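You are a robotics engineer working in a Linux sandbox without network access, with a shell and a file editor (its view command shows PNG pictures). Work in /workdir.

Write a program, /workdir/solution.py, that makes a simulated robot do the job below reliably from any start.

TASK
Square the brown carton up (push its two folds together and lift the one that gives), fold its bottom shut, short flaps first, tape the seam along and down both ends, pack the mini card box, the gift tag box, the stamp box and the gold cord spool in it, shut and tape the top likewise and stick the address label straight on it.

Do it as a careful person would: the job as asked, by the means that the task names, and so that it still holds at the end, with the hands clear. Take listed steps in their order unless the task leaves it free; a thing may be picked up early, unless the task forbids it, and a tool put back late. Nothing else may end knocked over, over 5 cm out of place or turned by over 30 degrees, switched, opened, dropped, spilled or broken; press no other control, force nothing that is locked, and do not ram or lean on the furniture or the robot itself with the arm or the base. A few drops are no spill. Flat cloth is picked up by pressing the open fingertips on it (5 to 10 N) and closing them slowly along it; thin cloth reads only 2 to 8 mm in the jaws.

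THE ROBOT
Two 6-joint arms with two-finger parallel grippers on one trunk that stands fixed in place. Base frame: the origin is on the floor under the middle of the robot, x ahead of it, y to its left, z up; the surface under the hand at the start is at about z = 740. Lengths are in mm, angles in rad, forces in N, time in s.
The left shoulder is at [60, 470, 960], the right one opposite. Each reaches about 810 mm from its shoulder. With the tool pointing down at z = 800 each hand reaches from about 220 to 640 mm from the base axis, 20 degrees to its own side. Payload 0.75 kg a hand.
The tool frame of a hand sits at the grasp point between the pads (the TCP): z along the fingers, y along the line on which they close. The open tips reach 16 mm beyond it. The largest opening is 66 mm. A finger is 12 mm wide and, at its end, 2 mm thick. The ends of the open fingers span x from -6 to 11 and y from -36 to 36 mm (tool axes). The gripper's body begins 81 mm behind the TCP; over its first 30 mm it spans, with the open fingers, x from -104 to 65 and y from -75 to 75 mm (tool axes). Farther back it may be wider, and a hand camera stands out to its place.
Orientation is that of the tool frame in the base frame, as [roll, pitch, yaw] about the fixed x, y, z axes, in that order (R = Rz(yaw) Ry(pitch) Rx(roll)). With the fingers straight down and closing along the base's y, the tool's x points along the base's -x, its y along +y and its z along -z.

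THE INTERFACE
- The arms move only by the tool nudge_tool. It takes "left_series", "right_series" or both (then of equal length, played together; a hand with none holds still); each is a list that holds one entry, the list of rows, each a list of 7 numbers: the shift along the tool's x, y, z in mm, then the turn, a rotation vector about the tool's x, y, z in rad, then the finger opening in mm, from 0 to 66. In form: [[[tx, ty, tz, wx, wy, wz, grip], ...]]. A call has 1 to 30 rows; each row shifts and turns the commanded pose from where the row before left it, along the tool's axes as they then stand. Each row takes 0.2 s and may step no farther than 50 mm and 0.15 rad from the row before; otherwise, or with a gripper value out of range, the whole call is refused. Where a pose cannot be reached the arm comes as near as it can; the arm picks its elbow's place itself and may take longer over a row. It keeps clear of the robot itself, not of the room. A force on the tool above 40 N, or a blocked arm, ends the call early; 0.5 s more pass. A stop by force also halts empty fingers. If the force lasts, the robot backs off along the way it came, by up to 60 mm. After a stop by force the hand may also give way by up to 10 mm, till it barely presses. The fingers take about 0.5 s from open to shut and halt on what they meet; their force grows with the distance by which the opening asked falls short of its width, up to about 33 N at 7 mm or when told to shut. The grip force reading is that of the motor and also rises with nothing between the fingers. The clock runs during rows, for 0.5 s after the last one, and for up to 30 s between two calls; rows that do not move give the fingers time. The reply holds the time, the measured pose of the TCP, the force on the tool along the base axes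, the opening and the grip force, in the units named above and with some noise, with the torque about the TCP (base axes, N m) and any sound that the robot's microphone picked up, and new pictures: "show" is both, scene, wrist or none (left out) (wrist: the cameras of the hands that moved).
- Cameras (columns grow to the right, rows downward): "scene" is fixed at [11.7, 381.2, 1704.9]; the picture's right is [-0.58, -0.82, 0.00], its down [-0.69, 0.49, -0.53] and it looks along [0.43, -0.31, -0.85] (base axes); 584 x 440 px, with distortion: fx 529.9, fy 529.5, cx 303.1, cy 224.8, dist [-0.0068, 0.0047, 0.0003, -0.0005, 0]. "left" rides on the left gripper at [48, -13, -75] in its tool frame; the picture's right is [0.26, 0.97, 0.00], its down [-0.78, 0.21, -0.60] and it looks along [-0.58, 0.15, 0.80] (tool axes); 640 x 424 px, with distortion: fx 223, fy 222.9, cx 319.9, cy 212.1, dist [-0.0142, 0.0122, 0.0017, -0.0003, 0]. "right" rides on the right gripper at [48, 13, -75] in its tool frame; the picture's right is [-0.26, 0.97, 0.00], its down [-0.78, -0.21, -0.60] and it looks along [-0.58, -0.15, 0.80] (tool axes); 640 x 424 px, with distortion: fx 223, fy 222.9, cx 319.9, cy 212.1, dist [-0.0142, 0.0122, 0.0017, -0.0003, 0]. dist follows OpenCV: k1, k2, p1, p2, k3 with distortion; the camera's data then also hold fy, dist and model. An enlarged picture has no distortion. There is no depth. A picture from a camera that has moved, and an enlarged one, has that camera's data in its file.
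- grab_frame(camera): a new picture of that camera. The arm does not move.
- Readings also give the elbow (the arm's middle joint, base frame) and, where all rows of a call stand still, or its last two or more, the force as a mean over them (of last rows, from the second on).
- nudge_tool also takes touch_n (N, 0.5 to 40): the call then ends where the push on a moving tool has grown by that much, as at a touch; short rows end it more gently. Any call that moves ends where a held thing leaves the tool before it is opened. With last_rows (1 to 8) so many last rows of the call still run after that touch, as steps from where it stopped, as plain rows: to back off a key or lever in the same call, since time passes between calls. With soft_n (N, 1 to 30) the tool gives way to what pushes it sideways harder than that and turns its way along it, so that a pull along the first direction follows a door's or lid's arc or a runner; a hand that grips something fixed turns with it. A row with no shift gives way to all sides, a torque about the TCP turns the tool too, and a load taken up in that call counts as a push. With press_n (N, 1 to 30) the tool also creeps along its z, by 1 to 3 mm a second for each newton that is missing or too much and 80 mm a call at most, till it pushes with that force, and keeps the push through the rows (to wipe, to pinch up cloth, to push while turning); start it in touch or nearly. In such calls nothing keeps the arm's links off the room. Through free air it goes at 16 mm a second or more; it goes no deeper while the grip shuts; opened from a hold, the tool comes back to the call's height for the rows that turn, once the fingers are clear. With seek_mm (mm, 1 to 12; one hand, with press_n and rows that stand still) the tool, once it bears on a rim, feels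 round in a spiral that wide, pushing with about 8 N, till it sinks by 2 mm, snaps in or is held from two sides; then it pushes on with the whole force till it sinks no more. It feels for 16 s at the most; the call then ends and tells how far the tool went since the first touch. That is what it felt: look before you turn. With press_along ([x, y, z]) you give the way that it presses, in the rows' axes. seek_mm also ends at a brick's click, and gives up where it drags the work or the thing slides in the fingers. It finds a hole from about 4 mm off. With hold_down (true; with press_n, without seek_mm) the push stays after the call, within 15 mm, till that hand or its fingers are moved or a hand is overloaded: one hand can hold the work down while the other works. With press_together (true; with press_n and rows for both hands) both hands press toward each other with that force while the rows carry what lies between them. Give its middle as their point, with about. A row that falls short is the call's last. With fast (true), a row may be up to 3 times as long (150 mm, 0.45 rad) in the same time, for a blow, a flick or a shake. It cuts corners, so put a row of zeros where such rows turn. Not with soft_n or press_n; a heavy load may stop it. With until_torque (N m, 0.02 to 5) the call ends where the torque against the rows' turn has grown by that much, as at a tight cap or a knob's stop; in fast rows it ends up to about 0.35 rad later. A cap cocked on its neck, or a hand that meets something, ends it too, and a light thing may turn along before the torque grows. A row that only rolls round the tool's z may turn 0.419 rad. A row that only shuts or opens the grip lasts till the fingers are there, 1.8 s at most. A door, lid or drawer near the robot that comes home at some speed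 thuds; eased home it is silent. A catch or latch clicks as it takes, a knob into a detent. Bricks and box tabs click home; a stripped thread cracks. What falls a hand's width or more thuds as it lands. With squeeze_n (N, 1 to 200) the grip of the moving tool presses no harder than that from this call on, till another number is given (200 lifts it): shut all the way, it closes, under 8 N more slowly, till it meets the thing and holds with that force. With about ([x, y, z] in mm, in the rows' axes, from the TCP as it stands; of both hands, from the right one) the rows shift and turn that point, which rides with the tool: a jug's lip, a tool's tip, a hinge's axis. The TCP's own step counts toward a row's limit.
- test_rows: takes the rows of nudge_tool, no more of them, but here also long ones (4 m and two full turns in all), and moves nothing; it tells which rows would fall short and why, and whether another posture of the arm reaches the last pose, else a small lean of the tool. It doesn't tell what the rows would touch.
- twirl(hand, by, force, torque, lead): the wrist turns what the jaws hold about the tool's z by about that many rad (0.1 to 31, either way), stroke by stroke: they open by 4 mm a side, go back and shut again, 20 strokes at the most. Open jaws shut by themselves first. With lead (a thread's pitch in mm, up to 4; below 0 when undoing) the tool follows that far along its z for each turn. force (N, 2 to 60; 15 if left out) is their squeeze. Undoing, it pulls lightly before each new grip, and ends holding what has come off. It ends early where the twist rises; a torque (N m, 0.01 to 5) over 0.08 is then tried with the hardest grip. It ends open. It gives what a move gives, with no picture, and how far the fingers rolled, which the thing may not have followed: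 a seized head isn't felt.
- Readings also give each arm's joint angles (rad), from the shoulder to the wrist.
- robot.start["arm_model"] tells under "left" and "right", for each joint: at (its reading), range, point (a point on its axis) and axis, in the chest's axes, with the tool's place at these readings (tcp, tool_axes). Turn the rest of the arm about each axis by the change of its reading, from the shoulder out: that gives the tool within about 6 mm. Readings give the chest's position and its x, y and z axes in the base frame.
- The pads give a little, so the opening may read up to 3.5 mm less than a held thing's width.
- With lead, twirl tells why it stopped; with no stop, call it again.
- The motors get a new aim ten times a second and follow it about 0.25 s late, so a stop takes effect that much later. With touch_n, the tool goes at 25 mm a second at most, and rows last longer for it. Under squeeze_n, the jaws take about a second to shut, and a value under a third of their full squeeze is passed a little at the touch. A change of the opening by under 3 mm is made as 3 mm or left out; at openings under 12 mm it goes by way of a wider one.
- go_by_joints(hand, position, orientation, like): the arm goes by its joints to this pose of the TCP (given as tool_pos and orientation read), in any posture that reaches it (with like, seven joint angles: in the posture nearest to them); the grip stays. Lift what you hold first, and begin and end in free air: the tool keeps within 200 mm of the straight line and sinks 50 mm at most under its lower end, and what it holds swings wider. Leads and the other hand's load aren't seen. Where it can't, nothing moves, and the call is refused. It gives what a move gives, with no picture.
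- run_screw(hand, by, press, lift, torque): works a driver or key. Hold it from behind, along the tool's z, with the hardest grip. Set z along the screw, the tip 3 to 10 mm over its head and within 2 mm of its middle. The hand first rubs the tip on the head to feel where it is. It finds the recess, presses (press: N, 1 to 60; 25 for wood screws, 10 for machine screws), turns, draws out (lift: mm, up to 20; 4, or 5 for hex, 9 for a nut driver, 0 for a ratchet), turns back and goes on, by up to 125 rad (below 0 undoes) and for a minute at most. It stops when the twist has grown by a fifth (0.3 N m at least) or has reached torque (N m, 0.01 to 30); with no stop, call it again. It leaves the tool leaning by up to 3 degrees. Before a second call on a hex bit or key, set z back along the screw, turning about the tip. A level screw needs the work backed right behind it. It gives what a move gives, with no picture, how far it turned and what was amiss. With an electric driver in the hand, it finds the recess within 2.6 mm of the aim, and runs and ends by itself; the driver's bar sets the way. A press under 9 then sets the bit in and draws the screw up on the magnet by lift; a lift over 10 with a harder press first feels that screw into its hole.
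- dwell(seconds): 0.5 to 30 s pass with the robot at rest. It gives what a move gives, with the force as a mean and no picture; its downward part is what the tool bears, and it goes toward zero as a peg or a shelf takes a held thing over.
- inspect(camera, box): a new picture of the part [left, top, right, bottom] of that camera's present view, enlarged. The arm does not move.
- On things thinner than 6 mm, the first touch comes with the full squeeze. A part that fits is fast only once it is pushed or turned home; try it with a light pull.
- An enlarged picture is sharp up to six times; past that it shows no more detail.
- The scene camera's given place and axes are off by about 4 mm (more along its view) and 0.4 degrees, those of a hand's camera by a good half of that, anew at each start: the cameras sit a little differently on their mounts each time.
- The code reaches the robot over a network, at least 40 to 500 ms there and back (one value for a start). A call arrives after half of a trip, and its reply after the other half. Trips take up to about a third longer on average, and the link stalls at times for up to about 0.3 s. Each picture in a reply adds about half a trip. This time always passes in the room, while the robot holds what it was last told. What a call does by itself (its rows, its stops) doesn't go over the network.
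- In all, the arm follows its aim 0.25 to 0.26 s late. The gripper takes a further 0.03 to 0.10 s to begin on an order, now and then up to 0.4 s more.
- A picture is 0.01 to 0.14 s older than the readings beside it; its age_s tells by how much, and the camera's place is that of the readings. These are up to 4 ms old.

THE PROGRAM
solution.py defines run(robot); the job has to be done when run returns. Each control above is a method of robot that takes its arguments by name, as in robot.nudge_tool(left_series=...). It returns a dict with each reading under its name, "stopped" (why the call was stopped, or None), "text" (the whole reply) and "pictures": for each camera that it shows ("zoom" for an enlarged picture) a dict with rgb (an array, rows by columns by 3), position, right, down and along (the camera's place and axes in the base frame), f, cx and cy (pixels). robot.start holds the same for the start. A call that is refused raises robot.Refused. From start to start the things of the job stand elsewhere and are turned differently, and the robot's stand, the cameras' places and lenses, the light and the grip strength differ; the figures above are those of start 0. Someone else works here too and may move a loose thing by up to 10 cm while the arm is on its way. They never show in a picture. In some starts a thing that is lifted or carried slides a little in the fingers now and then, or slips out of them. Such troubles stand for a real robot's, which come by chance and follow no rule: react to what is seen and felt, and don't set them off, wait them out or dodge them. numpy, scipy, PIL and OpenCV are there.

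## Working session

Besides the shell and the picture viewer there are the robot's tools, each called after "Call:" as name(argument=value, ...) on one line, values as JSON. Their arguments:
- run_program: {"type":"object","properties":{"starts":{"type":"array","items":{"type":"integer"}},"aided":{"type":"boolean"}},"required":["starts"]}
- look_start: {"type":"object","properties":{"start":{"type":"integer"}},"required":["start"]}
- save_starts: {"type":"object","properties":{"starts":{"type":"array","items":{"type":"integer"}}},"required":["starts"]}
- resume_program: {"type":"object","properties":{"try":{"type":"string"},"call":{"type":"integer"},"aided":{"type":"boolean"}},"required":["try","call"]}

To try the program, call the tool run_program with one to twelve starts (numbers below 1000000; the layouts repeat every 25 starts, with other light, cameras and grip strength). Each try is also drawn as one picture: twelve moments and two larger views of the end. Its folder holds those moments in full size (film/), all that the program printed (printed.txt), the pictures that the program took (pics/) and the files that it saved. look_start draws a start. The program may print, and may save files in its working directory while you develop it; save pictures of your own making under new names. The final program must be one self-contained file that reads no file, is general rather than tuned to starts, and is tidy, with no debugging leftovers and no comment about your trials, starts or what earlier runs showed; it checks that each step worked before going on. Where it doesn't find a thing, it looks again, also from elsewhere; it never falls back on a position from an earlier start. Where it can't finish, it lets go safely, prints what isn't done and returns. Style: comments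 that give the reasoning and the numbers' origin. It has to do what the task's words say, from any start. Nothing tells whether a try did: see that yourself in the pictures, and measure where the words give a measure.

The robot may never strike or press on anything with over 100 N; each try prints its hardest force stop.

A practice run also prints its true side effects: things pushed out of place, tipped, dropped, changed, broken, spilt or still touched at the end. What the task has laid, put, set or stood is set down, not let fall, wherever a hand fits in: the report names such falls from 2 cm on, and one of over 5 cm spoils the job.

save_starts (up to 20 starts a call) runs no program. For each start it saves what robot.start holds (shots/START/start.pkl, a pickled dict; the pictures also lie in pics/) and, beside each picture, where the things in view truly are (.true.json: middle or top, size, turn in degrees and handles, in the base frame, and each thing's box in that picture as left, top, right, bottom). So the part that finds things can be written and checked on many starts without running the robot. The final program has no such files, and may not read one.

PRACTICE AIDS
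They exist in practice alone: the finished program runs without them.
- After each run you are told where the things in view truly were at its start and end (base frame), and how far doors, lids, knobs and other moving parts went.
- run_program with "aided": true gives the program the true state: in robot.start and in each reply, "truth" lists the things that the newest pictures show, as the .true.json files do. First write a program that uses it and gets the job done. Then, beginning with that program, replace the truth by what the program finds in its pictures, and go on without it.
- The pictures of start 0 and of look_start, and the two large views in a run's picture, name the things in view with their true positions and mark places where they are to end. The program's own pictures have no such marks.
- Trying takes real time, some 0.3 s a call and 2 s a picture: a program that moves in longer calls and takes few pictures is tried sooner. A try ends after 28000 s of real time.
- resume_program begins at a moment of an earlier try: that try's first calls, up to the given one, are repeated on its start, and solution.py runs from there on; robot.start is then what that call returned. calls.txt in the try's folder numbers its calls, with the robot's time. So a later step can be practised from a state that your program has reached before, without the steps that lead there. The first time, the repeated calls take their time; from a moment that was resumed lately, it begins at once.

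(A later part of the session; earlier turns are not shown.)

```bash
cd /workdir; wc -l src/*.py; tail -80 runs/117_start307/log.txt
```

```text
   135 src/a_geom.py
    89 src/b_kin.py
   290 src/c_rig.py
   192 src/d_cal.py
   219 src/e_plan.py
   236 src/f_things.py
   353 src/g_see.py
  1361 src/h_job.py
    34 src/x_cal.py
    81 src/x_dev.py
    34 src/x_exp.py
     7 src/x_main.py
    32 src/x_sag.py
   106 src/x_truth.py
  3169 total
   pick look right 0.02 (-165,62,0)
located [681] tape [788 -365] -1
Trouble: the right hand has no room to handle the tape gun.
   ['check_tape', 'take_gun', 'plan_gun', 'pick']
   strip 309.57 385.49
   strip 304.25 385.30
   seek 0.75
carton [687] K[420 -13 792] hd -36 up[0 0 57] skew 92 F0[90,90,90,90] err 4
   pick look left 0.00 (112,46,0)
   pick look right 0.05 (-112,46,0)
   strip 317.70 367.37
   fit 367.37 0.81
carton [694] K[420 -13 792] hd -36 up[0 0 57] skew 92 F0[90,90,90,90] err 5
== 694 check_tape 
   pick look right 0.09 (-165,62,0)
located [698] tape [787 -365] -1 e[0 -4 1]
Trouble: the right hand has no room to handle the tape gun.
   ['check_tape', 'take_gun', 'plan_gun', 'pick']
   strip 304.11 389.05
   strip 292.25 389.23
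   seek 0.76
carton [704] K[420 -13 791] hd -36 up[0 0 57] skew 92 F0[90,90,90,90] err 4
   pick look left 0.00 (112,46,0)
   pick look right 0.05 (-112,46,0)
   strip 314.95 373.54
   fit 373.54 0.82
carton [711] K[420 -14 791] hd -36 up[0 0 57] skew 92 F0[90,90,90,90] err 4
== 711 check_tape 
   pick look right 0.09 (-165,62,0)
located [715] tape [787 -365] -1 e[0 -4 1]
Trouble: the right hand has no room to handle the tape gun.
   ['check_tape', 'take_gun', 'plan_gun', 'pick']
   strip 308.42 391.91
   strip 308.53 391.90
   seek 0.76
carton [721] K[420 -13 792] hd -36 up[0 0 57] skew 92 F0[90,90,90,90] err 5
   pick look left 0.00 (112,46,0)
   pick look right 0.05 (-112,46,0)
   strip 325.03 374.64
   fit 374.64 0.82
carton [728] K[420 -13 792] hd -36 up[0 0 57] skew 92 F0[90,90,90,90] err 4
== 728 check_tape 
   pick look right 0.09 (-165,62,0)
located [732] tape [787 -365] -1 e[0 -4 1]
Trouble: the right hand has no room to handle the tape gun.
   ['check_tape', 'take_gun', 'plan_gun', 'pick']
   strip 302.95 378.21
   strip 298.33 378.23
   seek 0.74
carton [738] K[420 -13 792] hd -36 up[0 0 57] skew 92 F0[90,90,90,90] err 4
   pick look left 0.00 (112,46,0)
   pick look right 0.05 (-112,46,0)
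   strip 328.11 371.55
   fit 371.55 0.82
carton [745] K[420 -14 792] hd -36 up[0 0 57] skew 92 F0[90,90,90,90] err 4
== 745 check_tape 
   pick look right 0.09 (-165,62,0)
located [749] tape [787 -365] -1 e[0 -4 1]
Trouble: the right hand has no room to handle the tape gun.
   ['check_tape', 'take_gun', 'plan_gun', 'pick']
   strip 289.92 390.70
   strip 303.54 390.54
   seek 0.76
carton [755] K[420 -13 792] hd -36 up[0 0 57] skew 92 F0[90,90,90,90] err 4
   pick look left 0.00 (112,46,0)
   pick look right 0.05 (-112,46,0)
   strip 316.67 376.80
   fit 376.80 0.82
carton [762] K[420 -13 792] hd -36 up[0 0 57] skew 92 F0[90,90,90,90] err 4
== 762 check_tape 
   strip 302.75 342.21
   strip 305.51 342.16
   seek 0.77
carton [766] K[421 -14 792] hd -36 up[0 0 57] skew 92 F0[90,90,90,90] err 5
   pick look left 0.00 (112,46,0)
   pick look right 0.00 (-112,46,0)
   strip 319.30 367.70
   fit 367.70 0.81
carton [771] K[420 -14 792] hd -36 up[0 0 57] skew 92 F0[90,90,90,90] err 5
Not done: shut and tape the top, stick the label on.
```

```bash
cd /workdir; grep -n "^== \|Trouble\|stopped\|heard" runs/117_start307/log.txt | head -100; cat src/h_job.py | sed -n 1,420p
```

```text
1:== 0 survey 
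21:== 61 square_up 
33:== 87 stand_up 
41:== 103 flare 
58:== 135 fold_short right True
68:== 157 fold_short left True
78:== 179 crease_long 
96:== 219 seal 
114:   [call 261] heard: rip
117:   [call 263] heard: rip
121:   [call 271] heard: rip
124:   [call 273] heard: rip, rip
130:   [call 285] heard: rip
132:   [call 286] heard: rip, rip, rip
136:   [call 294] heard: rip
140:   [call 297] heard: rip
141:   [call 300] heard: snap
148:== 311 check_tape 
158:== 318 roll 
166:== 333 stand_up 
178:== 348 flare 
195:== 381 pack mini card box
203:== 411 pack gift tag box
211:== 439 pack stamp box
219:== 463 pack gold cord spool
227:== 492 fold_short right True
237:== 514 fold_short left False
247:== 533 crease_long 
265:== 571 seal 
283:   [call 616] heard: rip
286:   [call 618] heard: rip
291:   [call 626] heard: rip
293:   [call 627] heard: rip, rip
299:   [call 637] heard: rip
301:   [call 638] heard: rip, rip
305:   [call 646] heard: rip
309:   [call 649] heard: rip
310:   [call 652] heard: snap
318:   [call 659] heard: thud | stopped in row 23 (right hand): the held thing left the tool; the commanded pose is now the measured one
319:A move ended early: stopped in row 23 (right hand): the held thing left the tool; the commanded pose is now the measured one.
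320:Trouble: a move did not run through.
333:== 673 check_tape 
337:Trouble: the right hand has no room to handle the tape gun.
348:== 694 check_tape 
351:Trouble: the right hand has no room to handle the tape gun.
362:== 711 check_tape 
365:Trouble: the right hand has no room to handle the tape gun.
376:== 728 check_tape 
379:Trouble: the right hand has no room to handle the tape gun.
390:== 745 check_tape 
393:Trouble: the right hand has no room to handle the tape gun.
404:== 762 check_tape 

# ---------------------------------------------------------------------------
# The job.
# ---------------------------------------------------------------------------
TRIES = 5                       # of each step
HOLD_DOWN = 20.0                # N that keep a push on a flap (6 N, 195 mm up) from sliding or tipping the carton
SPRING_BACK = 0.585             # a flap that is let go keeps this share of the angle at which it was held
CREASED = SPRING_BACK * 90      # degrees to which a flap springs back from shut
CARRY = 15.0                    # mm by which the empty carton is lifted to be moved; dragged, the open tube would shear
EMPTY = 12.0                    # jaws nearer than this hold neither the gun's handle (21 mm) nor any of the goods
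GUN_MASS, GUN_ON_NOSE = 0.45, 0.25      # kg that the hand bears, in the air and while the gun's nose rests on the table
TAPING_PLACE = (420, -10), -35  # the carton's middle and bearing at which the right arm gets the gun all round it
PACKING_PLACE = (395, 50)       # its middle where the left arm reaches down into it and the right one over its flaps
ROCK = 20 * DEG                 # rolled this far, one corner of a 12 mm fingertip levers the other out of the board
PUSH_REACH = 62.0               # mm from a flap's fold to the fingertips that push it
# Opening the carton: skew, distance of the fingertip from the fold that stays down, and elevation of the fingers
# (degrees, mm, degrees). The walls spring back by a third, so they are pushed on to 138 degrees.
SWEEP = np.array([[0, 148, 55], [10, 147, 53], [20, 146, 50], [35, 143, 44], [50, 140, 38], [65, 138, 33],
                  [80, 138, 30], [92, 136, 30], [104, 134, 30], [116, 132, 30], [127, 130, 30], [138, 128, 30]], float)


def flap_torque(wall, degrees):
    """N mm that a flap's fold takes when it is slowly bent by this much from its rest."""
    return (42.0, 58.0)[wall % 2] * np.sign(degrees) * min(abs(degrees), 100) ** 0.5


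def pinning(C, R, y=-128.5, z=BOARD + 1.5):
    """The shut fingertips on the near edge of the flat carton, whose floor frame is C."""
    return tip_pose(at(C, [22, y, z]), R)


def lifting(C, choice, pressed=False):
    """Tool poses that take the lower finger of the open hand under the right fold, and on through the sweep."""
    place, steep, bearing, side = choice
    poses = []
    for skew, r, elevation in SWEEP:
        elevation = (elevation + steep * max(0, 1 - skew / 50)) * DEG
        z = C[:3, :3] @ (np.cos(elevation) * level(np.pi - bearing * DEG) - np.sin(elevation) * Z)
        r = r if pressed else max(r, 166 - skew / 8)
        point = [LONG / 2, place, 0 if pressed else 3] + ry(-skew * DEG) @ [r, 0, -BOARD * np.sin(skew * DEG)]
        poses.append(tip_pose(at(C, point), axes(z, y=side * Z)) @ pose([0, side * OPEN / 2, 0]))
    return poses


def pinching(frame, pitch, slant, side):
    """Tool pose for the label in this frame: the pads dip toward its free end and come in at a slant (degrees)."""
    return frame @ turn_about(PINCH, pitch * DEG * Y) @ tip_pose(PINCH, axes(level(slant * DEG), y=side * Z))


def label_place(S, slant):
    """The label's frame in the middle of the right long flap, so turned that the hand comes from the right."""
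    return S @ pose([0, -FLAP / 2, 0], rz(np.pi * (slant < 0))) @ pose(-LABEL[0] / 2 * X)


def laying(S, pitch, slant, side):
    """Tool poses that bring the label's free end down and then go round it. They end 16 mm up, with the label curving
    down to the flap in an arc, and 4 mm of slack."""
    p, free = pitch * DEG, LABEL[0] - PINCH[0]
    flat = free - 16 * (p - np.sin(p)) / (1 - np.cos(p)) - 4
    arc = np.linspace([free, p + 0.75 * DROOP * np.cos(p)], [np.hypot(flat, 16), np.arctan2(16, flat)], 4)
    return [pinching(label_place(S, slant) @ pose([free - r * np.cos(a), 0, r * np.sin(a) + up]), pitch, slant, side)
            for (r, a), up in zip([arc[0], *arc], (30, 0, 0, 0, 0))]


def dabbing(L, R, spots):
    """Tool poses with the fingertips on these spots of the label in the frame L."""
    return [tip_pose(at(L, [*spot, 0]), R) for spot in spots]


# What a hand holds: the arm, the thing's name, its frames on the way up from its place, and the jaws' opening there.
Held = namedtuple("Held", "arm name way opening")


class Workplace:
    """Where things are, how to look at them and how to get about between them."""

    def __init__(self, robot):
        self.rig = Rig(robot)
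        self.carton = self.last_seen = None     # the carton as it should be now, and as it was at the last look
        self.places = {}                        # frames of the other things
        # Boxes to keep clear of. The robot's own stand and its arms' feet are as the scene camera shows them.
        feet = [box(pose(y * Y), [0, -98, 0], [158, 98, 945]) for y in (-470, 470)]
        self.things = {"table": [box(HERE, [-300, -1500, TABLE - 200], [1500, 1500, TABLE])],
                       "stand": [box(HERE, [-300, -640, 0], [186, 640, 844])] + feet}
        self.goods = list(GOODS)                # those that are not packed yet
        self.held = self.grip = None            # grip is the tool's pose in the held thing's frame
        self.gun_home = None                    # where the gun belongs while it is in use
        self.strips = [0, 0]                    # of tape that have run off whole, onto the bottom and the top
        self.fresh_tape = False                 # whether the last of them is still to be looked at
        self.label_plan, self.label_laid, self.done = None, False, False

    # -- Getting about ------------------------------------------------------

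    def scene(self, carton=None, without=(), more=(), other=None, stub=None):
        """What an arm has to keep clear of; other is (hand, pose or None) for the other arm."""
        carton = carton or self.carton
        boxes = [b for name, some in self.things.items() if name not in without for b in some] + list(more)
        if carton is not None and "carton" not in without:
            boxes += carton.boxes(stub)
        if other is not None:
            arm = self.rig.arms[other[0]]
            other = arm_balls(arm, arm.aim_q if other[1] is None else arm.solve(other[1]))
        return Obstacles(boxes, other)

    def pick(self, hand, options, path, scenes, what, width=0.0, steady=True):
        _, choice = choose(self.rig.arms[hand], options, path, scenes, width, steady=steady)
        if choice is None:
            raise Trouble("the %s hand has no room to %s" % (hand, what))
        NOTE("pick", what, hand, _, choice)
        if _ > 3: WHY(self.rig.arms[hand], path(choice), scenes, width)
        return choice

    def travel(self, rest=0, **poses):
        """Bring the hands to these poses by free ways: both at once, unless they would meet."""
        rig = self.rig
        goals = {h: rig.arms[h].solve(T) for h, T in poses.items()}
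        if len(goals) == 2:
            joints = rig.rows_of(rest, **{h: route(rig.arms[h], q, self.scene()) for h, q in goals.items()})
            (a, radii_a, _), (b, radii_b, _) = (arm_balls(rig.arms[h], joints[h]) for h in HANDS)
            apart = np.array([(cdist(p, q) - radii_a[:, None] - radii_b).min() for p, q in zip(a, b)])
            if apart.min() > min(40, apart[0] - 1, apart[-1] - 1):
                return self.ran(rig.play(joints))
        for h, q in goals.items():
            way = route(rig.arms[h], q, self.scene(other=(opposite(h), None)))
            self.ran(rig.play(rig.rows_of(rest, **{h: way})))

    def ran(self, through):
        if not through:
            raise Trouble("a move did not run through")

    def move(self, **how):
        self.ran(self.rig.move(**how))

    def approach(self, **poses):
        """Travel to just behind these poses, make sure that the carton is still there, then go in along the fingers."""
        self.travel(rest=1, **{h: within_reach(self.rig.arms[h], T, -55 * T[:3, 2]) for h, T in poses.items()})
        self.confirm()
        self.move(speed=100, rest=1, **poses)

    def withdraw(self, **distances):
        """Draw the hands back along their fingers."""
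        self.move(speed=80, **{h: within_reach(arm, arm.aim, -distances[h] * arm.aim[:3, 2])
                               for h, arm in self.rig.arms.items() if h in distances})

    def spots(self, wanted, cartons):
        """Costs and places near the wanted one, best first: cartons(place), the states on the way there, are to keep
        clear of the other things."""
        others = self.scene(without=("table", "stand", "carton"), more=placed(self.places["tape gun"], [GUN_HAND_ROOM]))
        places = [(wanted[0] + x, wanted[1] + y) for x in (-20, 0, 20) for y in range(-60, 81, 10)]

        def cost(place):
            room = min(others.distance(c.outline()).min() for c in cartons(place))
            return np.linalg.norm(np.subtract(place, wanted) / [25, 40]) + max(0.0, 22 - room) / 3

        return sorted((cost(place), place) for place in places)

    # -- Looking ------------------------------------------------------------

    def vantage(self, hand, target, bearing, elevation=46, distance=410):
        """Tool pose whose camera sees the target past the fingers, from about this bearing and elevation (degrees)."""
        arm = self.rig.arms[hand]

        def viewing(choice):
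            b, e, roll = choice
            return [gaze(arm, target + distance * skyward(b, e), target, -17 * DEG, roll * DEG)]

        options = [((b / 25) ** 2 + (e / 12) ** 2 + (roll / 50) ** 2, (bearing + b, elevation + e, roll))
                   for b in range(-40, 41, 10) for e in (-10, 0, 10) for roll in range(-60, 61, 20)]
        scene = self.scene(other=(opposite(hand), None) if self.held else None)     # a laden hand does not make way
        return viewing(self.pick(hand, options, viewing, scene, "look", OPEN))[0]

    def look_from(self, **poses):
        """Travel to these poses and open the fingers, which then hide less."""
        self.travel(**poses)
        self.rig.fingers(rows=3, **dict.fromkeys(poses, OPEN))

    def sights(self, cameras, points, around=0.0):
        """Pictures that show these points and the table around them."""
        points = np.vstack([points + around * level(a) for a in np.arange(4) * np.pi / 2])
        return [Sight(self.rig.look(name, points), self.rig.arms.values()) for name in cameras]

    def screens(self, *without):
        """What may hide a thing from a camera."""
        boxes = [b for name in self.places if name not in without + ("tray",) for b in self.things.get(name, [])]
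        return boxes + (self.carton.boxes() if self.carton and "carton" not in without else [])

    def corners(self, *names):
        return box_corners([b for name in names for b in placed(self.places[name], THINGS[name].bulk)])

    def locate(self, hand, names, reaches=(30, 150, 320, 320)):
        """Look for things where they were last seen; then ever farther around, and from other sides."""
        names, side = list(names), self.rig.arms[hand].chain.side
        for reach, bearing in zip(reaches, (165, 165, 115, 215)):
            points = self.corners(*names)
            self.look_from(**{hand: self.vantage(hand, points.mean(0), bearing * side, 62, min(300 + reach, 480))})
            sights = self.sights((hand, "scene"), points, reach - 20)
            for name in list(names):
                T, thing = self.places[name], THINGS[name]
                guess = pose([*T[:2, 3], TABLE + thing.height], rz(heading(T[:3, 0])))
                T = find(sights, thing, guess, self.screens(*names), reach)
                if T is not None:
                    self.places[name], self.things[name] = T, placed(T, thing.bulk)
                    names.remove(name)
            if not names:
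                return
        raise Trouble("the cameras do not find the " + " or the ".join(names))

    def unmoved(self, name, sights):
        """The exact frame of a thing that a hand is about to touch. Someone may have moved it since the last look."""
        if name == "carton":
            thing, T, step = self.carton.thing(), pose(self.carton.T[:3, 3]), 12.0
        else:
            thing, T, step = THINGS[name], self.places[name], 6.0
        for reach, turns in ((0, [0]), (110, [-12, 0, 12])):
            F, share, _ = match(sights, thing._replace(turns=turns), T, self.screens(name), reach, step)
            if share > SURE:
                break
        NOTE("unmoved", name, share, np.round(F[:3, 3] - T[:3, 3]), gap(F, T)[1] / DEG)
        if share < GONE or gap(F, T) @ np.array([1, 80]) > 15:      # the open jaws leave about 15 mm on each side
            raise Trouble("the %s has moved" % name)
        return F

    def confirm(self):
        self.unmoved("carton", self.sights(CAMERAS, self.carton.outline()))

    def seek_carton(self, reach=140, turns=ASKEW):
        """Search for the carton in what the cameras show now. Tells whether it was found."""
        sights = self.sights(CAMERAS, self.carton.outline(), reach)
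        likely = list(dict.fromkeys([self.carton, self.last_seen or self.carton]))
        for guesses in (likely, likely + [mishap for carton in likely for mishap in carton.mishaps()]):
            carton, _, share = search_carton(sights, guesses, self.screens("carton"), reach, turns)
            NOTE("seek", share)
            if share > FOUND + 0.08 * (guesses is likely):
                self.carton = self.last_seen = carton
                return True
        return False

    def see_carton(self, right=(-112,)):
        """Measure the carton, with the free hands up and out at their sides; right is the right hand's vantage.

        Returns what the cameras see from there.
        """
        hands = [h for h in HANDS if not (self.held and self.held.arm.name == h)]
        for k, round_ in enumerate((0, 0, 35, -25)):
            target = self.carton.middle() + 35 * self.carton.T[:3, 2]
            places = {"left": (112 + round_,), "right": (right[0] - round_, *right[1:])}
            self.look_from(**{h: self.vantage(h, target, *places[h]) for h in hands})
            sights = self.sights(CAMERAS, self.carton.outline())
            carton, _, share = fit_carton(sights, self.carton, self.screens("carton"))
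            NOTE("fit", _, share)
            if share > FOUND:
                self.carton = self.last_seen = carton
                return sights
            if not self.seek_carton() and k == 1:
                self.seek_carton(320, ANY_WAY)      # all that the hands reach
        raise Trouble("the cameras do not find the carton")

    def survey(self):
        """Calibrate, and find everything: the flat carton in the middle, and the supplies on each arm's side of it."""
        rig, self.places = self.rig, {}
        leaflet, views, tracks = calibrate(rig)
        self.things["leaflet"] = [leaflet]
        # The searches begin in the middle of the hands' reach, and cover all of it.
        self.carton = lying_carton(pose([450, 50, TABLE], rz(-np.pi / 2)), FLAT)
        for bearing, elevation, distance, reach in ((125, 55, 500, 200), (155, 45, 380, 20), (90, 50, 400, 20)):
            self.look_from(**{h: self.vantage(h, self.carton.middle(), bearing * arm.chain.side, elevation, distance)
                              for h, arm in rig.arms.items()})
            sights = self.sights(CAMERAS, self.carton.outline(), reach)
            carton, _, share = search_carton(sights, [self.carton], [], reach)
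            if share < FOUND:
                raise Trouble("the cameras do not find the carton")
            self.carton = lying_carton(carton.floor(), FLAT)
            tracks = np.vstack([tracks, carton_tracks(sights, self.carton) + [len(tracks), len(views), 0, 0, 0, 0]])
            views += [sight.view for sight in sights]
        adjust(rig, views, tracks)
        for hand, names in (("left", ["tray"]), ("right", ["tape gun", "label feeder"])):
            self.places.update(dict.fromkeys(names, pose([470, 340 * rig.arms[hand].chain.side, TABLE])))
            self.locate(hand, names, [300] * 4)
        self.places.update(dict.fromkeys(GOODS, self.places["tray"]))
        self.locate("left", GOODS, (140, 220, 320, 320))
        # What stands behind the feeder and the gun is no part of the job; the hands just stay high there.
        corner = [self.corners("label feeder")[:, 0].max() + 15, self.corners("tape gun")[:, 1].min() - 15, TABLE]
        self.things["rest"] = [box(pose(corner), [0, 0, 0], [400, -400, 110])]
        self.see_carton()


class Folding(Workplace):
    """Opening, turning and folding the carton."""

    # -- Squaring -----------------------------------------------------------

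    def plan_square(self, C):
        """Cost, rotation of the left hand and choice for the right one, for opening the carton at this place."""
        rig = self.rig
        scenes = [self.scene(lying_carton(C, max(FLAT, skew * DEG))) for skew in SWEEP[:, 0]]

        def holding(R):
            rocks = [{80: ROCK, 92: -ROCK}.get(skew, 0) for skew in SWEEP[1:, 0]]
            return [pinning(C, R, -141, 0)] + [pinning(C, R @ rz(rock)) for rock in rocks]

        cost, R = choose(rig.left, stances(C[:3, :3] @ [0, 1, -1], 30, closing=Z, step=5), holding, scenes, 0.0)
        if R is None:
            return np.inf, None, None
        # Lifted farther from the held edge than this, the carton would tip over that edge.
        options = [((place + 105) / 25 + (steep / 20) ** 2 + (bearing / 40) ** 2, (place, steep, bearing, side))
                   for place in (-105, -92, -80) for steep in (0, 7, 14, 20) for bearing in range(-30, 51, 10)
                   for side in (1, -1)]
        holder = arm_balls(rig.left, rig.left.solve(pinning(C, R)), 0.0)
        scenes = [scene.beside(holder) for scene in scenes]
        more, choice = choose(rig.right, options, lambda c: lifting(C, c), scenes, OPEN)
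        return cost + more, R, choice

    def make_room(self):
        """Slide the flat carton to where the left hand can come at its near edge and the right one under its fold."""
        rig, C = self.rig, self.carton.floor()
        outline, hand = at(inv(C), self.carton.outline()), hand_balls(OPEN, -1)
        fingers = at(lifting(HERE, (-105, 7, 0, 1))[0], hand[:, :3])
        tray, gun = (Obstacles(self.things[name]) for name in ("tray", "tape gun"))
        opened = Obstacles(lying_carton(HERE, SWEEP[-1, 0] * DEG).boxes())
        goods = box_corners([b for name in GOODS for b in self.things[name]])

        def rate(F):
            # Opened beyond square, the left wall leans out over the goods; beside the gun a finger has to fit in.
            room = np.array([[thing.distance(at(blend(C, F, s), outline)).min() for thing in (tray, gun)]
                             for s in (0, 0.3, 0.6, 1)])
            spare = np.r_[room[-1], opened.distance(at(inv(F), goods)).min(),
                          (gun.distance(at(F, fingers)) - hand[:, 3]).min()]
            x, y, bearing = F[0, 3], F[1, 3], heading(F[:3, 0]) / DEG
            # The left hand has most room with the carton 485 mm out and lying across; far out and to the left, the
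            # right hand would not reach the end of its sweep.
            off = np.r_[(x - 485) / 35, (bearing + 86) / 25, max(0, y + x / 2 - bearing - 490) / 25,
                        np.maximum([20, 25, 15, 20] - spare, 0) / 9]
            brushing = np.maximum(np.minimum(room[0], 12) - room, 0).sum()
            return off @ off + brushing + (F is not C) * (0.7 + gap(F, C) @ np.array([0.003, 0.5]))

        places = [C] + [pose([x, C[1, 3] + y, TABLE], rz(a * DEG))
                        for x in range(440, 516, 15) for y in range(-64, 65, 8) for a in range(-102, -73, 4)]
        best, goal = np.inf, C
        for rough, F in sorted(((rate(F), F) for F in places), key=lambda pair: pair[0])[:40]:
            cost = rough + self.plan_square(F)[0] if rough + 0.8 < best else np.inf
            if cost < best:
                best, goal = cost, F
        NOTE("room", np.round(C[:2, 3]), heading(C[:3, 0]) / DEG, rate(C), "->", np.round(goal[:2, 3]), heading(goal[:3, 0]) / DEG, rate(goal), best)
        if goal is C:
            return
        frames = [blend(C, goal, s) for s in np.linspace(0, 1, 4)]
        cartons = [lying_carton(F, self.carton.skew) for F in frames]
        scenes = [self.scene(c) for c in cartons]

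        def touching(hand, R, up=0.0):
            return [tip_pose(at(F, [-50 if hand == "left" else 170, -65, 3 * BOARD + up]), R) for F in frames]

        tasks = {h: (gripping(Z), lambda R, h=h: touching(h, R, 3), scenes) for h in HANDS}
        _, choices = choose_both(rig.arms, tasks, 0.0)
        if choices is None:
            raise Trouble("the hands have no room to slide the carton")
        NOTE("slide", _, *choices.items())
        rig.left.grip = rig.right.grip = 0
        self.approach(**{h: touching(h, R, 10)[0] for h, R in choices.items()})
        paths = {h: [rig.arms[h].pressing(T, -8 * Z + 2.5 * k * unit(poses[-1][:3, 3] - poses[0][:3, 3] + 1e-3))
                     for T, k in zip(poses, (0, 1, 1, 1))] for h, R in choices.items() for poses in [touching(h, R)]}
        self.move(speed=40, rest=1, **{h: p[0] for h, p in paths.items()})
        self.move(speed=60, rest=1, **{h: p[1:] for h, p in paths.items()})
        self.carton = cartons[-1]
        self.move(speed=80, **{h: touching(h, R, 50)[-1] for h, R in choices.items()})
        self.see_carton()

    def square_up(self):
        """Push the right fold toward the left one and up. The left hand keeps the lower layer from lifting along."""
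        if self.carton.skew < 8 * DEG:
            self.make_room()
        rig, C = self.rig, self.carton.floor()
        way = C[:3, :3]
        _, R, choice = self.plan_square(C)
        if choice is None:
            raise Trouble("the hands have no room to open the carton")
        NOTE("square", _, R, choice)
        arc = lifting(C, choice, pressed=True)

        def outside(out, heights):
            return {"left": pinning(C, R, -123 - out, heights[0]),
                    "right": shifted(arc[0], way @ [1.2 * out, 0, heights[1]])}

        def reached(out, heights, speed):
            self.move(speed=speed, rest=2, **outside(out, heights))
            return heights + np.array([arm.now[2, 3] - arm.aim[2, 3] for arm in rig.arms.values()])

        rig.left.grip, rig.right.grip = 0, OPEN
        self.travel(rest=1, **outside(24, (55, 75)))
        self.confirm()
        # The lowest flap juts out 4 mm from under the others, and the fold stands 5 mm off the table. A pad that
        # touches the table sticks, so the tips feel where it is, and then skim in: one over that ledge, one under the
        # fold.
        reached(19, (12, 10), 80)
        floor = reached(19, (-6, -3), 25)
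        skim = floor + (4.5, 2.5)
        reached(19, skim, 20)
        aimed = 2 * skim - reached(14, skim, 20)
        NOTE("floor", floor, aimed - skim)
        self.move(left=outside(0, aimed)["left"], speed=20, rest=1)
        self.move(left=rig.left.pressing(outside(0, floor + BOARD)["left"], -12 * Z), speed=20, rest=1)
        NOTE("down", at(inv(C), at(rig.left.now, TIP * Z)) - floor[0] * Z)
        self.move(right=outside(0, aimed)["right"], speed=25, rest=1)
        NOTE("under", at(inv(C), at(rig.right.now, [0, -choice[3] * OPEN / 2, TIP])) - floor[1] * Z, rig.right.force)
        self.move(right=arc[1:], speed=45, rest=18)     # slowly: the folds are the stiffer the faster they are bent
        self.move(right=arc[-2:4:-1] + [arc[5] @ pose(-30 * Z)], speed=100)
        self.carton = lying_carton(C, 90 * DEG)
        self.lift_off(way, 60, [13])
        self.see_carton()

    def lift_off(self, way, height, tilts):
        """Take the shut left hand, which has pressed on the carton from the -y side of the axes `way`, up off it.

        A fingertip may have dug into the board and would carry the carton off, so the hand rocks from corner to corner
        first. A look then tells whether the carton has stayed on the table or hangs by one of these tilts (degrees).
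        """
        left, carton = self.rig.left, self.carton
        here = left.now
        away = [shifted(here, way @ d) for d in ([0, -2, 12], [0, -22, 18], [0, -40, height])]
        hung = [carton.but(T=away[-1] @ inv(here) @ turn_about(at(here, TIP * Z), -tilt * DEG * way[:, 0]) @ carton.T)
```

```bash
cd /workdir; grep -n "def \|^class " src/h_job.py | sed -n 30,200p; sed -n 265,347p runs/117_start307/log.txt
```

```text
258:    def survey(self):
287:class Folding(Workplace):
292:    def plan_square(self, C):
297:        def holding(R):
313:    def make_room(self):
322:        def rate(F):
350:        def touching(hand, R, up=0.0):
368:    def square_up(self):
380:        def outside(out, heights):
384:        def reached(out, heights, speed):
411:    def lift_off(self, way, height, tilts):
434:    def facing(self, pair, *cartons):
439:    def roll(self):
454:        def lying(place):
470:        def holding(hand, choice, off=0.0):
501:    def steer(self, spots, states, walls, pitch=0.0):
524:    def stand_up(self):
530:        def raising(place):
542:    def swing(self, wanted, bearing, slack=1.0):
548:        def swinging(place):
561:    def pinch(self, wall, asides, cartons, pitch=0.0):
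564:        def path(choice):
572:    def push(self, wall, asides, cartons):
577:        def path(choice):
589:    def bear(self, wall, asides, cartons):
591:        def path(choice):
598:    def plan(self, tasks, cartons, walls):
614:    def bend(self, *alternatives):
650:    def let_go(self, paths, walls):
656:    def face_robot(self, slack):
660:    def flare(self):
673:    def plan_short(self, hand, held, first, second):
689:        def pushing(choice):
706:    def fold_short(self, hand, deep):
744:    def crease_long(self):
749:        def folding(hand, wait=0, asides=(0, -20, 20)):
776:    def hold_shut(self):
802:class Packing(Folding):
807:    def grasp(self, arm, name, take, grip, way, squeeze):
822:    def feel(self):
826:    def carry(self, balls):
829:    def forget_held(self):
836:    def put_back(self):
851:    def plan_gun(self, G, grips):
856:        def raising(choice, shares=(0.33, 0.65)):
868:    def homeward(self):
878:    def bend_wrist(self, flipped):
887:    def take_gun(self):
907:    def see_held_gun(self):
912:        def slipped(x):
928:    def seam_frame(self):
933:    def gun_aim(self, along, up, elevation, push_along=0.0, push_up=0.0):
944:    def tape(self):
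955:        def go(*stops, speed=40):
958:        def measure(*stops):
962:        def aim(*stops):
966:        def lay(*stops, speed=40, fresh=False):
1015:    def seal(self):
1025:    def check_tape(self):
1047:    def right_spool(self):
1055:        def righting(choice):
1071:    def plan_pack(self, name, carton):
1078:        def carrying(choice):
1094:    def make_packing_room(self, name):
1099:        def standing(place):
1107:    def pack(self, name):
1150:    def take_label(self):
1156:        def taking(pitch, slant, side):
1183:    def dab(self, arm, poses):
1190:    def label_error(self):
1195:        def hanging(x):
1216:    def lay_label(self):
1241:    def see_label(self):
1250:    def press_label(self):
1272:class Job(Packing):
1275:    def back_off(self):
1292:    def recover(self, keep=None):
1302:    def next_step(self):
1331:    def undone(self):
1340:    def attempt(self, action, *arguments):
1350:    def work(self):
== 571 seal 
   pick look right 0.05 (-165,62,0)
located [575] tape [637 -263] 4 e[1 -4 1]
   unmoved carton 0.81 [-0.  0. -0.] 0.08
   strip 122.56 68.39
   shut [-43.83   0.22   1.9 ] 0.81
carton [589] K[420 -13 792] hd -36 up[0 0 57] skew 92 F0[90,90,90,90] err 4
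   pick handle the tape gun right 3.10 (z[ 0.  0. -1.] y[-0. -1.  0.],10,45,-15)
       #0 short -18 ball[-16 71 -78] at[ 444 -331 836] strain 0.7[ 25 36 96 -167 -45 12]
   unmoved tape gun 0.86 [ 2.  0. -1.] 0.13
   pick handle the tape gun right 3.02 (z[ 0.  0. -1.] y[-0. -1.  0.],10,45,-15)
       #0 short -18 ball[-16 71 -78] at[ 446 -331 834] strain 0.7[ 25 36 96 -167 -45 12]
   grasp tape gun [-0.  0. -1.] [1. 0. 3.]
   grasp tape gun [-1.  1. -1.] [-7. -4.  3.]
   held gun 0.86 [ 0.4 -1.4  0.3 -0.2  2.6 -0.6]
 roller [607] [148 9 33] axis [-1 -57 -3] w22 err [4 -2 -4 4 -2 -4]
   held gun 0.82 [ 0.3 -0.3  0.3 -0.7 -0.6  0.1]
 roller [611] [144 0 -13] axis [1 -57 0] w22 err [3 -2 -4 4 -1 -4]
   [call 616] heard: rip
   lay (125.30,-42) [110.  -2. -36.]
   lay (125.30,-42) [ 88.  -1. -20.]
   [call 618] heard: rip
   lay (125.30,-5) [86. -0. 17.]
   held gun 0.85 [ 7.   0.4 -0.1  0.5  1.8  1. ]
 roller [622] [108 7 15] axis [-1 -57 -2] w22 err [4 -2 -3 5 -1 -3]
   lay (96,11.80) [97. -1. 11.]
   [call 626] heard: rip
   lay (88,11.80) [96. -1.  8.]
   [call 627] heard: rip, rip
   lay (20,11.80) [28. -2.  9.]
   held gun 0.89 [ 1.   0.3 -1.2  0.5 -0.2 -1.1]
 roller [632] [17 2 20] axis [-1 -57 0] w22 err [4 0 -5 4 1 -5]
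   pick hold the carton left 0.28 z[-0.29 -0.68 -0.67] y[-0.56  0.69 -0.46]
   lay (26,11.80) [27. -3.  9.]
   [call 637] heard: rip
   lay (-40,11.80) [-37.  -4.   9.]
   [call 638] heard: rip, rip
   lay (-110,11.80) [-111.   -1.    8.]
   held gun 0.84 [-1.5  1.  -0.2 -0.1 -1.2  0.8]
 roller [642] [-145 -1 2] axis [-1 -57 0] w22 err [6 1 0 6 3 -1]
   [call 646] heard: rip
   lay (-125.30,-25) [-117.   -2.  -14.]
   lay (-125.30,-25) [-104.   -2.    8.]
   lay (-125.30,-43) [-103.    0.   -2.]
   [call 649] heard: rip
   [call 652] heard: snap
   strip 174.39 227.35
   strip 51.72 39.52
   strip 41.58 5.52
   strip 61.23 3.36
   lift off 227.35 (51.72,0.39) (41.58,0.34) (61.23,0.43)
   pick handle the tape gun right 3.25 (z[ 0.04  0.   -1.  ] y[ 0. -1.  0.],11,45,-15)
       #0 short -14 ball[-16 71 -78] at[ 435 -333 833] strain 0.5[ 25 34 100 -165 -40 11]
   [call 659] heard: thud | stopped in row 23 (right hand): the held thing left the tool; the commanded pose is now the measured one
A move ended early: stopped in row 23 (right hand): the held thing left the tool; the commanded pose is now the measured one.
Trouble: a move did not run through.
   ['seal', 'put_back', 'travel', 'ran']
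   strip 221.31 293.50
   strip 220.77 293.52
   strip 221.32 293.55
   strip 219.80 293.54
   seek 0.81
carton [666] K[420 -13 792] hd -36 up[0 0 57] skew 92 F0[90,90,90,90] err 4
   pick look left 0.14 (112,46,0)
   pick look right 0.05 (-112,46,0)
   strip 324.42 366.47
   fit 366.47 0.81
carton [673] K[420 -13 792] hd -36 up[0 0 57] skew 92 F0[90,90,90,90] err 4
== 673 check_tape 
   pick look right 0.05 (-165,62,0)
   pick look right 0.02 (-165,62,0)
located [681] tape [788 -365] -1
Trouble: the right hand has no room to handle the tape gun.
   ['check_tape', 'take_gun', 'plan_gun', 'pick']
   strip 309.57 385.49
   strip 304.25 385.30
   seek 0.75
carton [687] K[420 -13 792] hd -36 up[0 0 57] skew 92 F0[90,90,90,90] err 4
   pick look left 0.00 (112,46,0)
   pick look right 0.05 (-112,46,0)
   strip 317.70 367.37
   fit 367.37 0.81
carton [694] K[420 -13 792] hd -36 up[0 0 57] skew 92 F0[90,90,90,90] err 5
```

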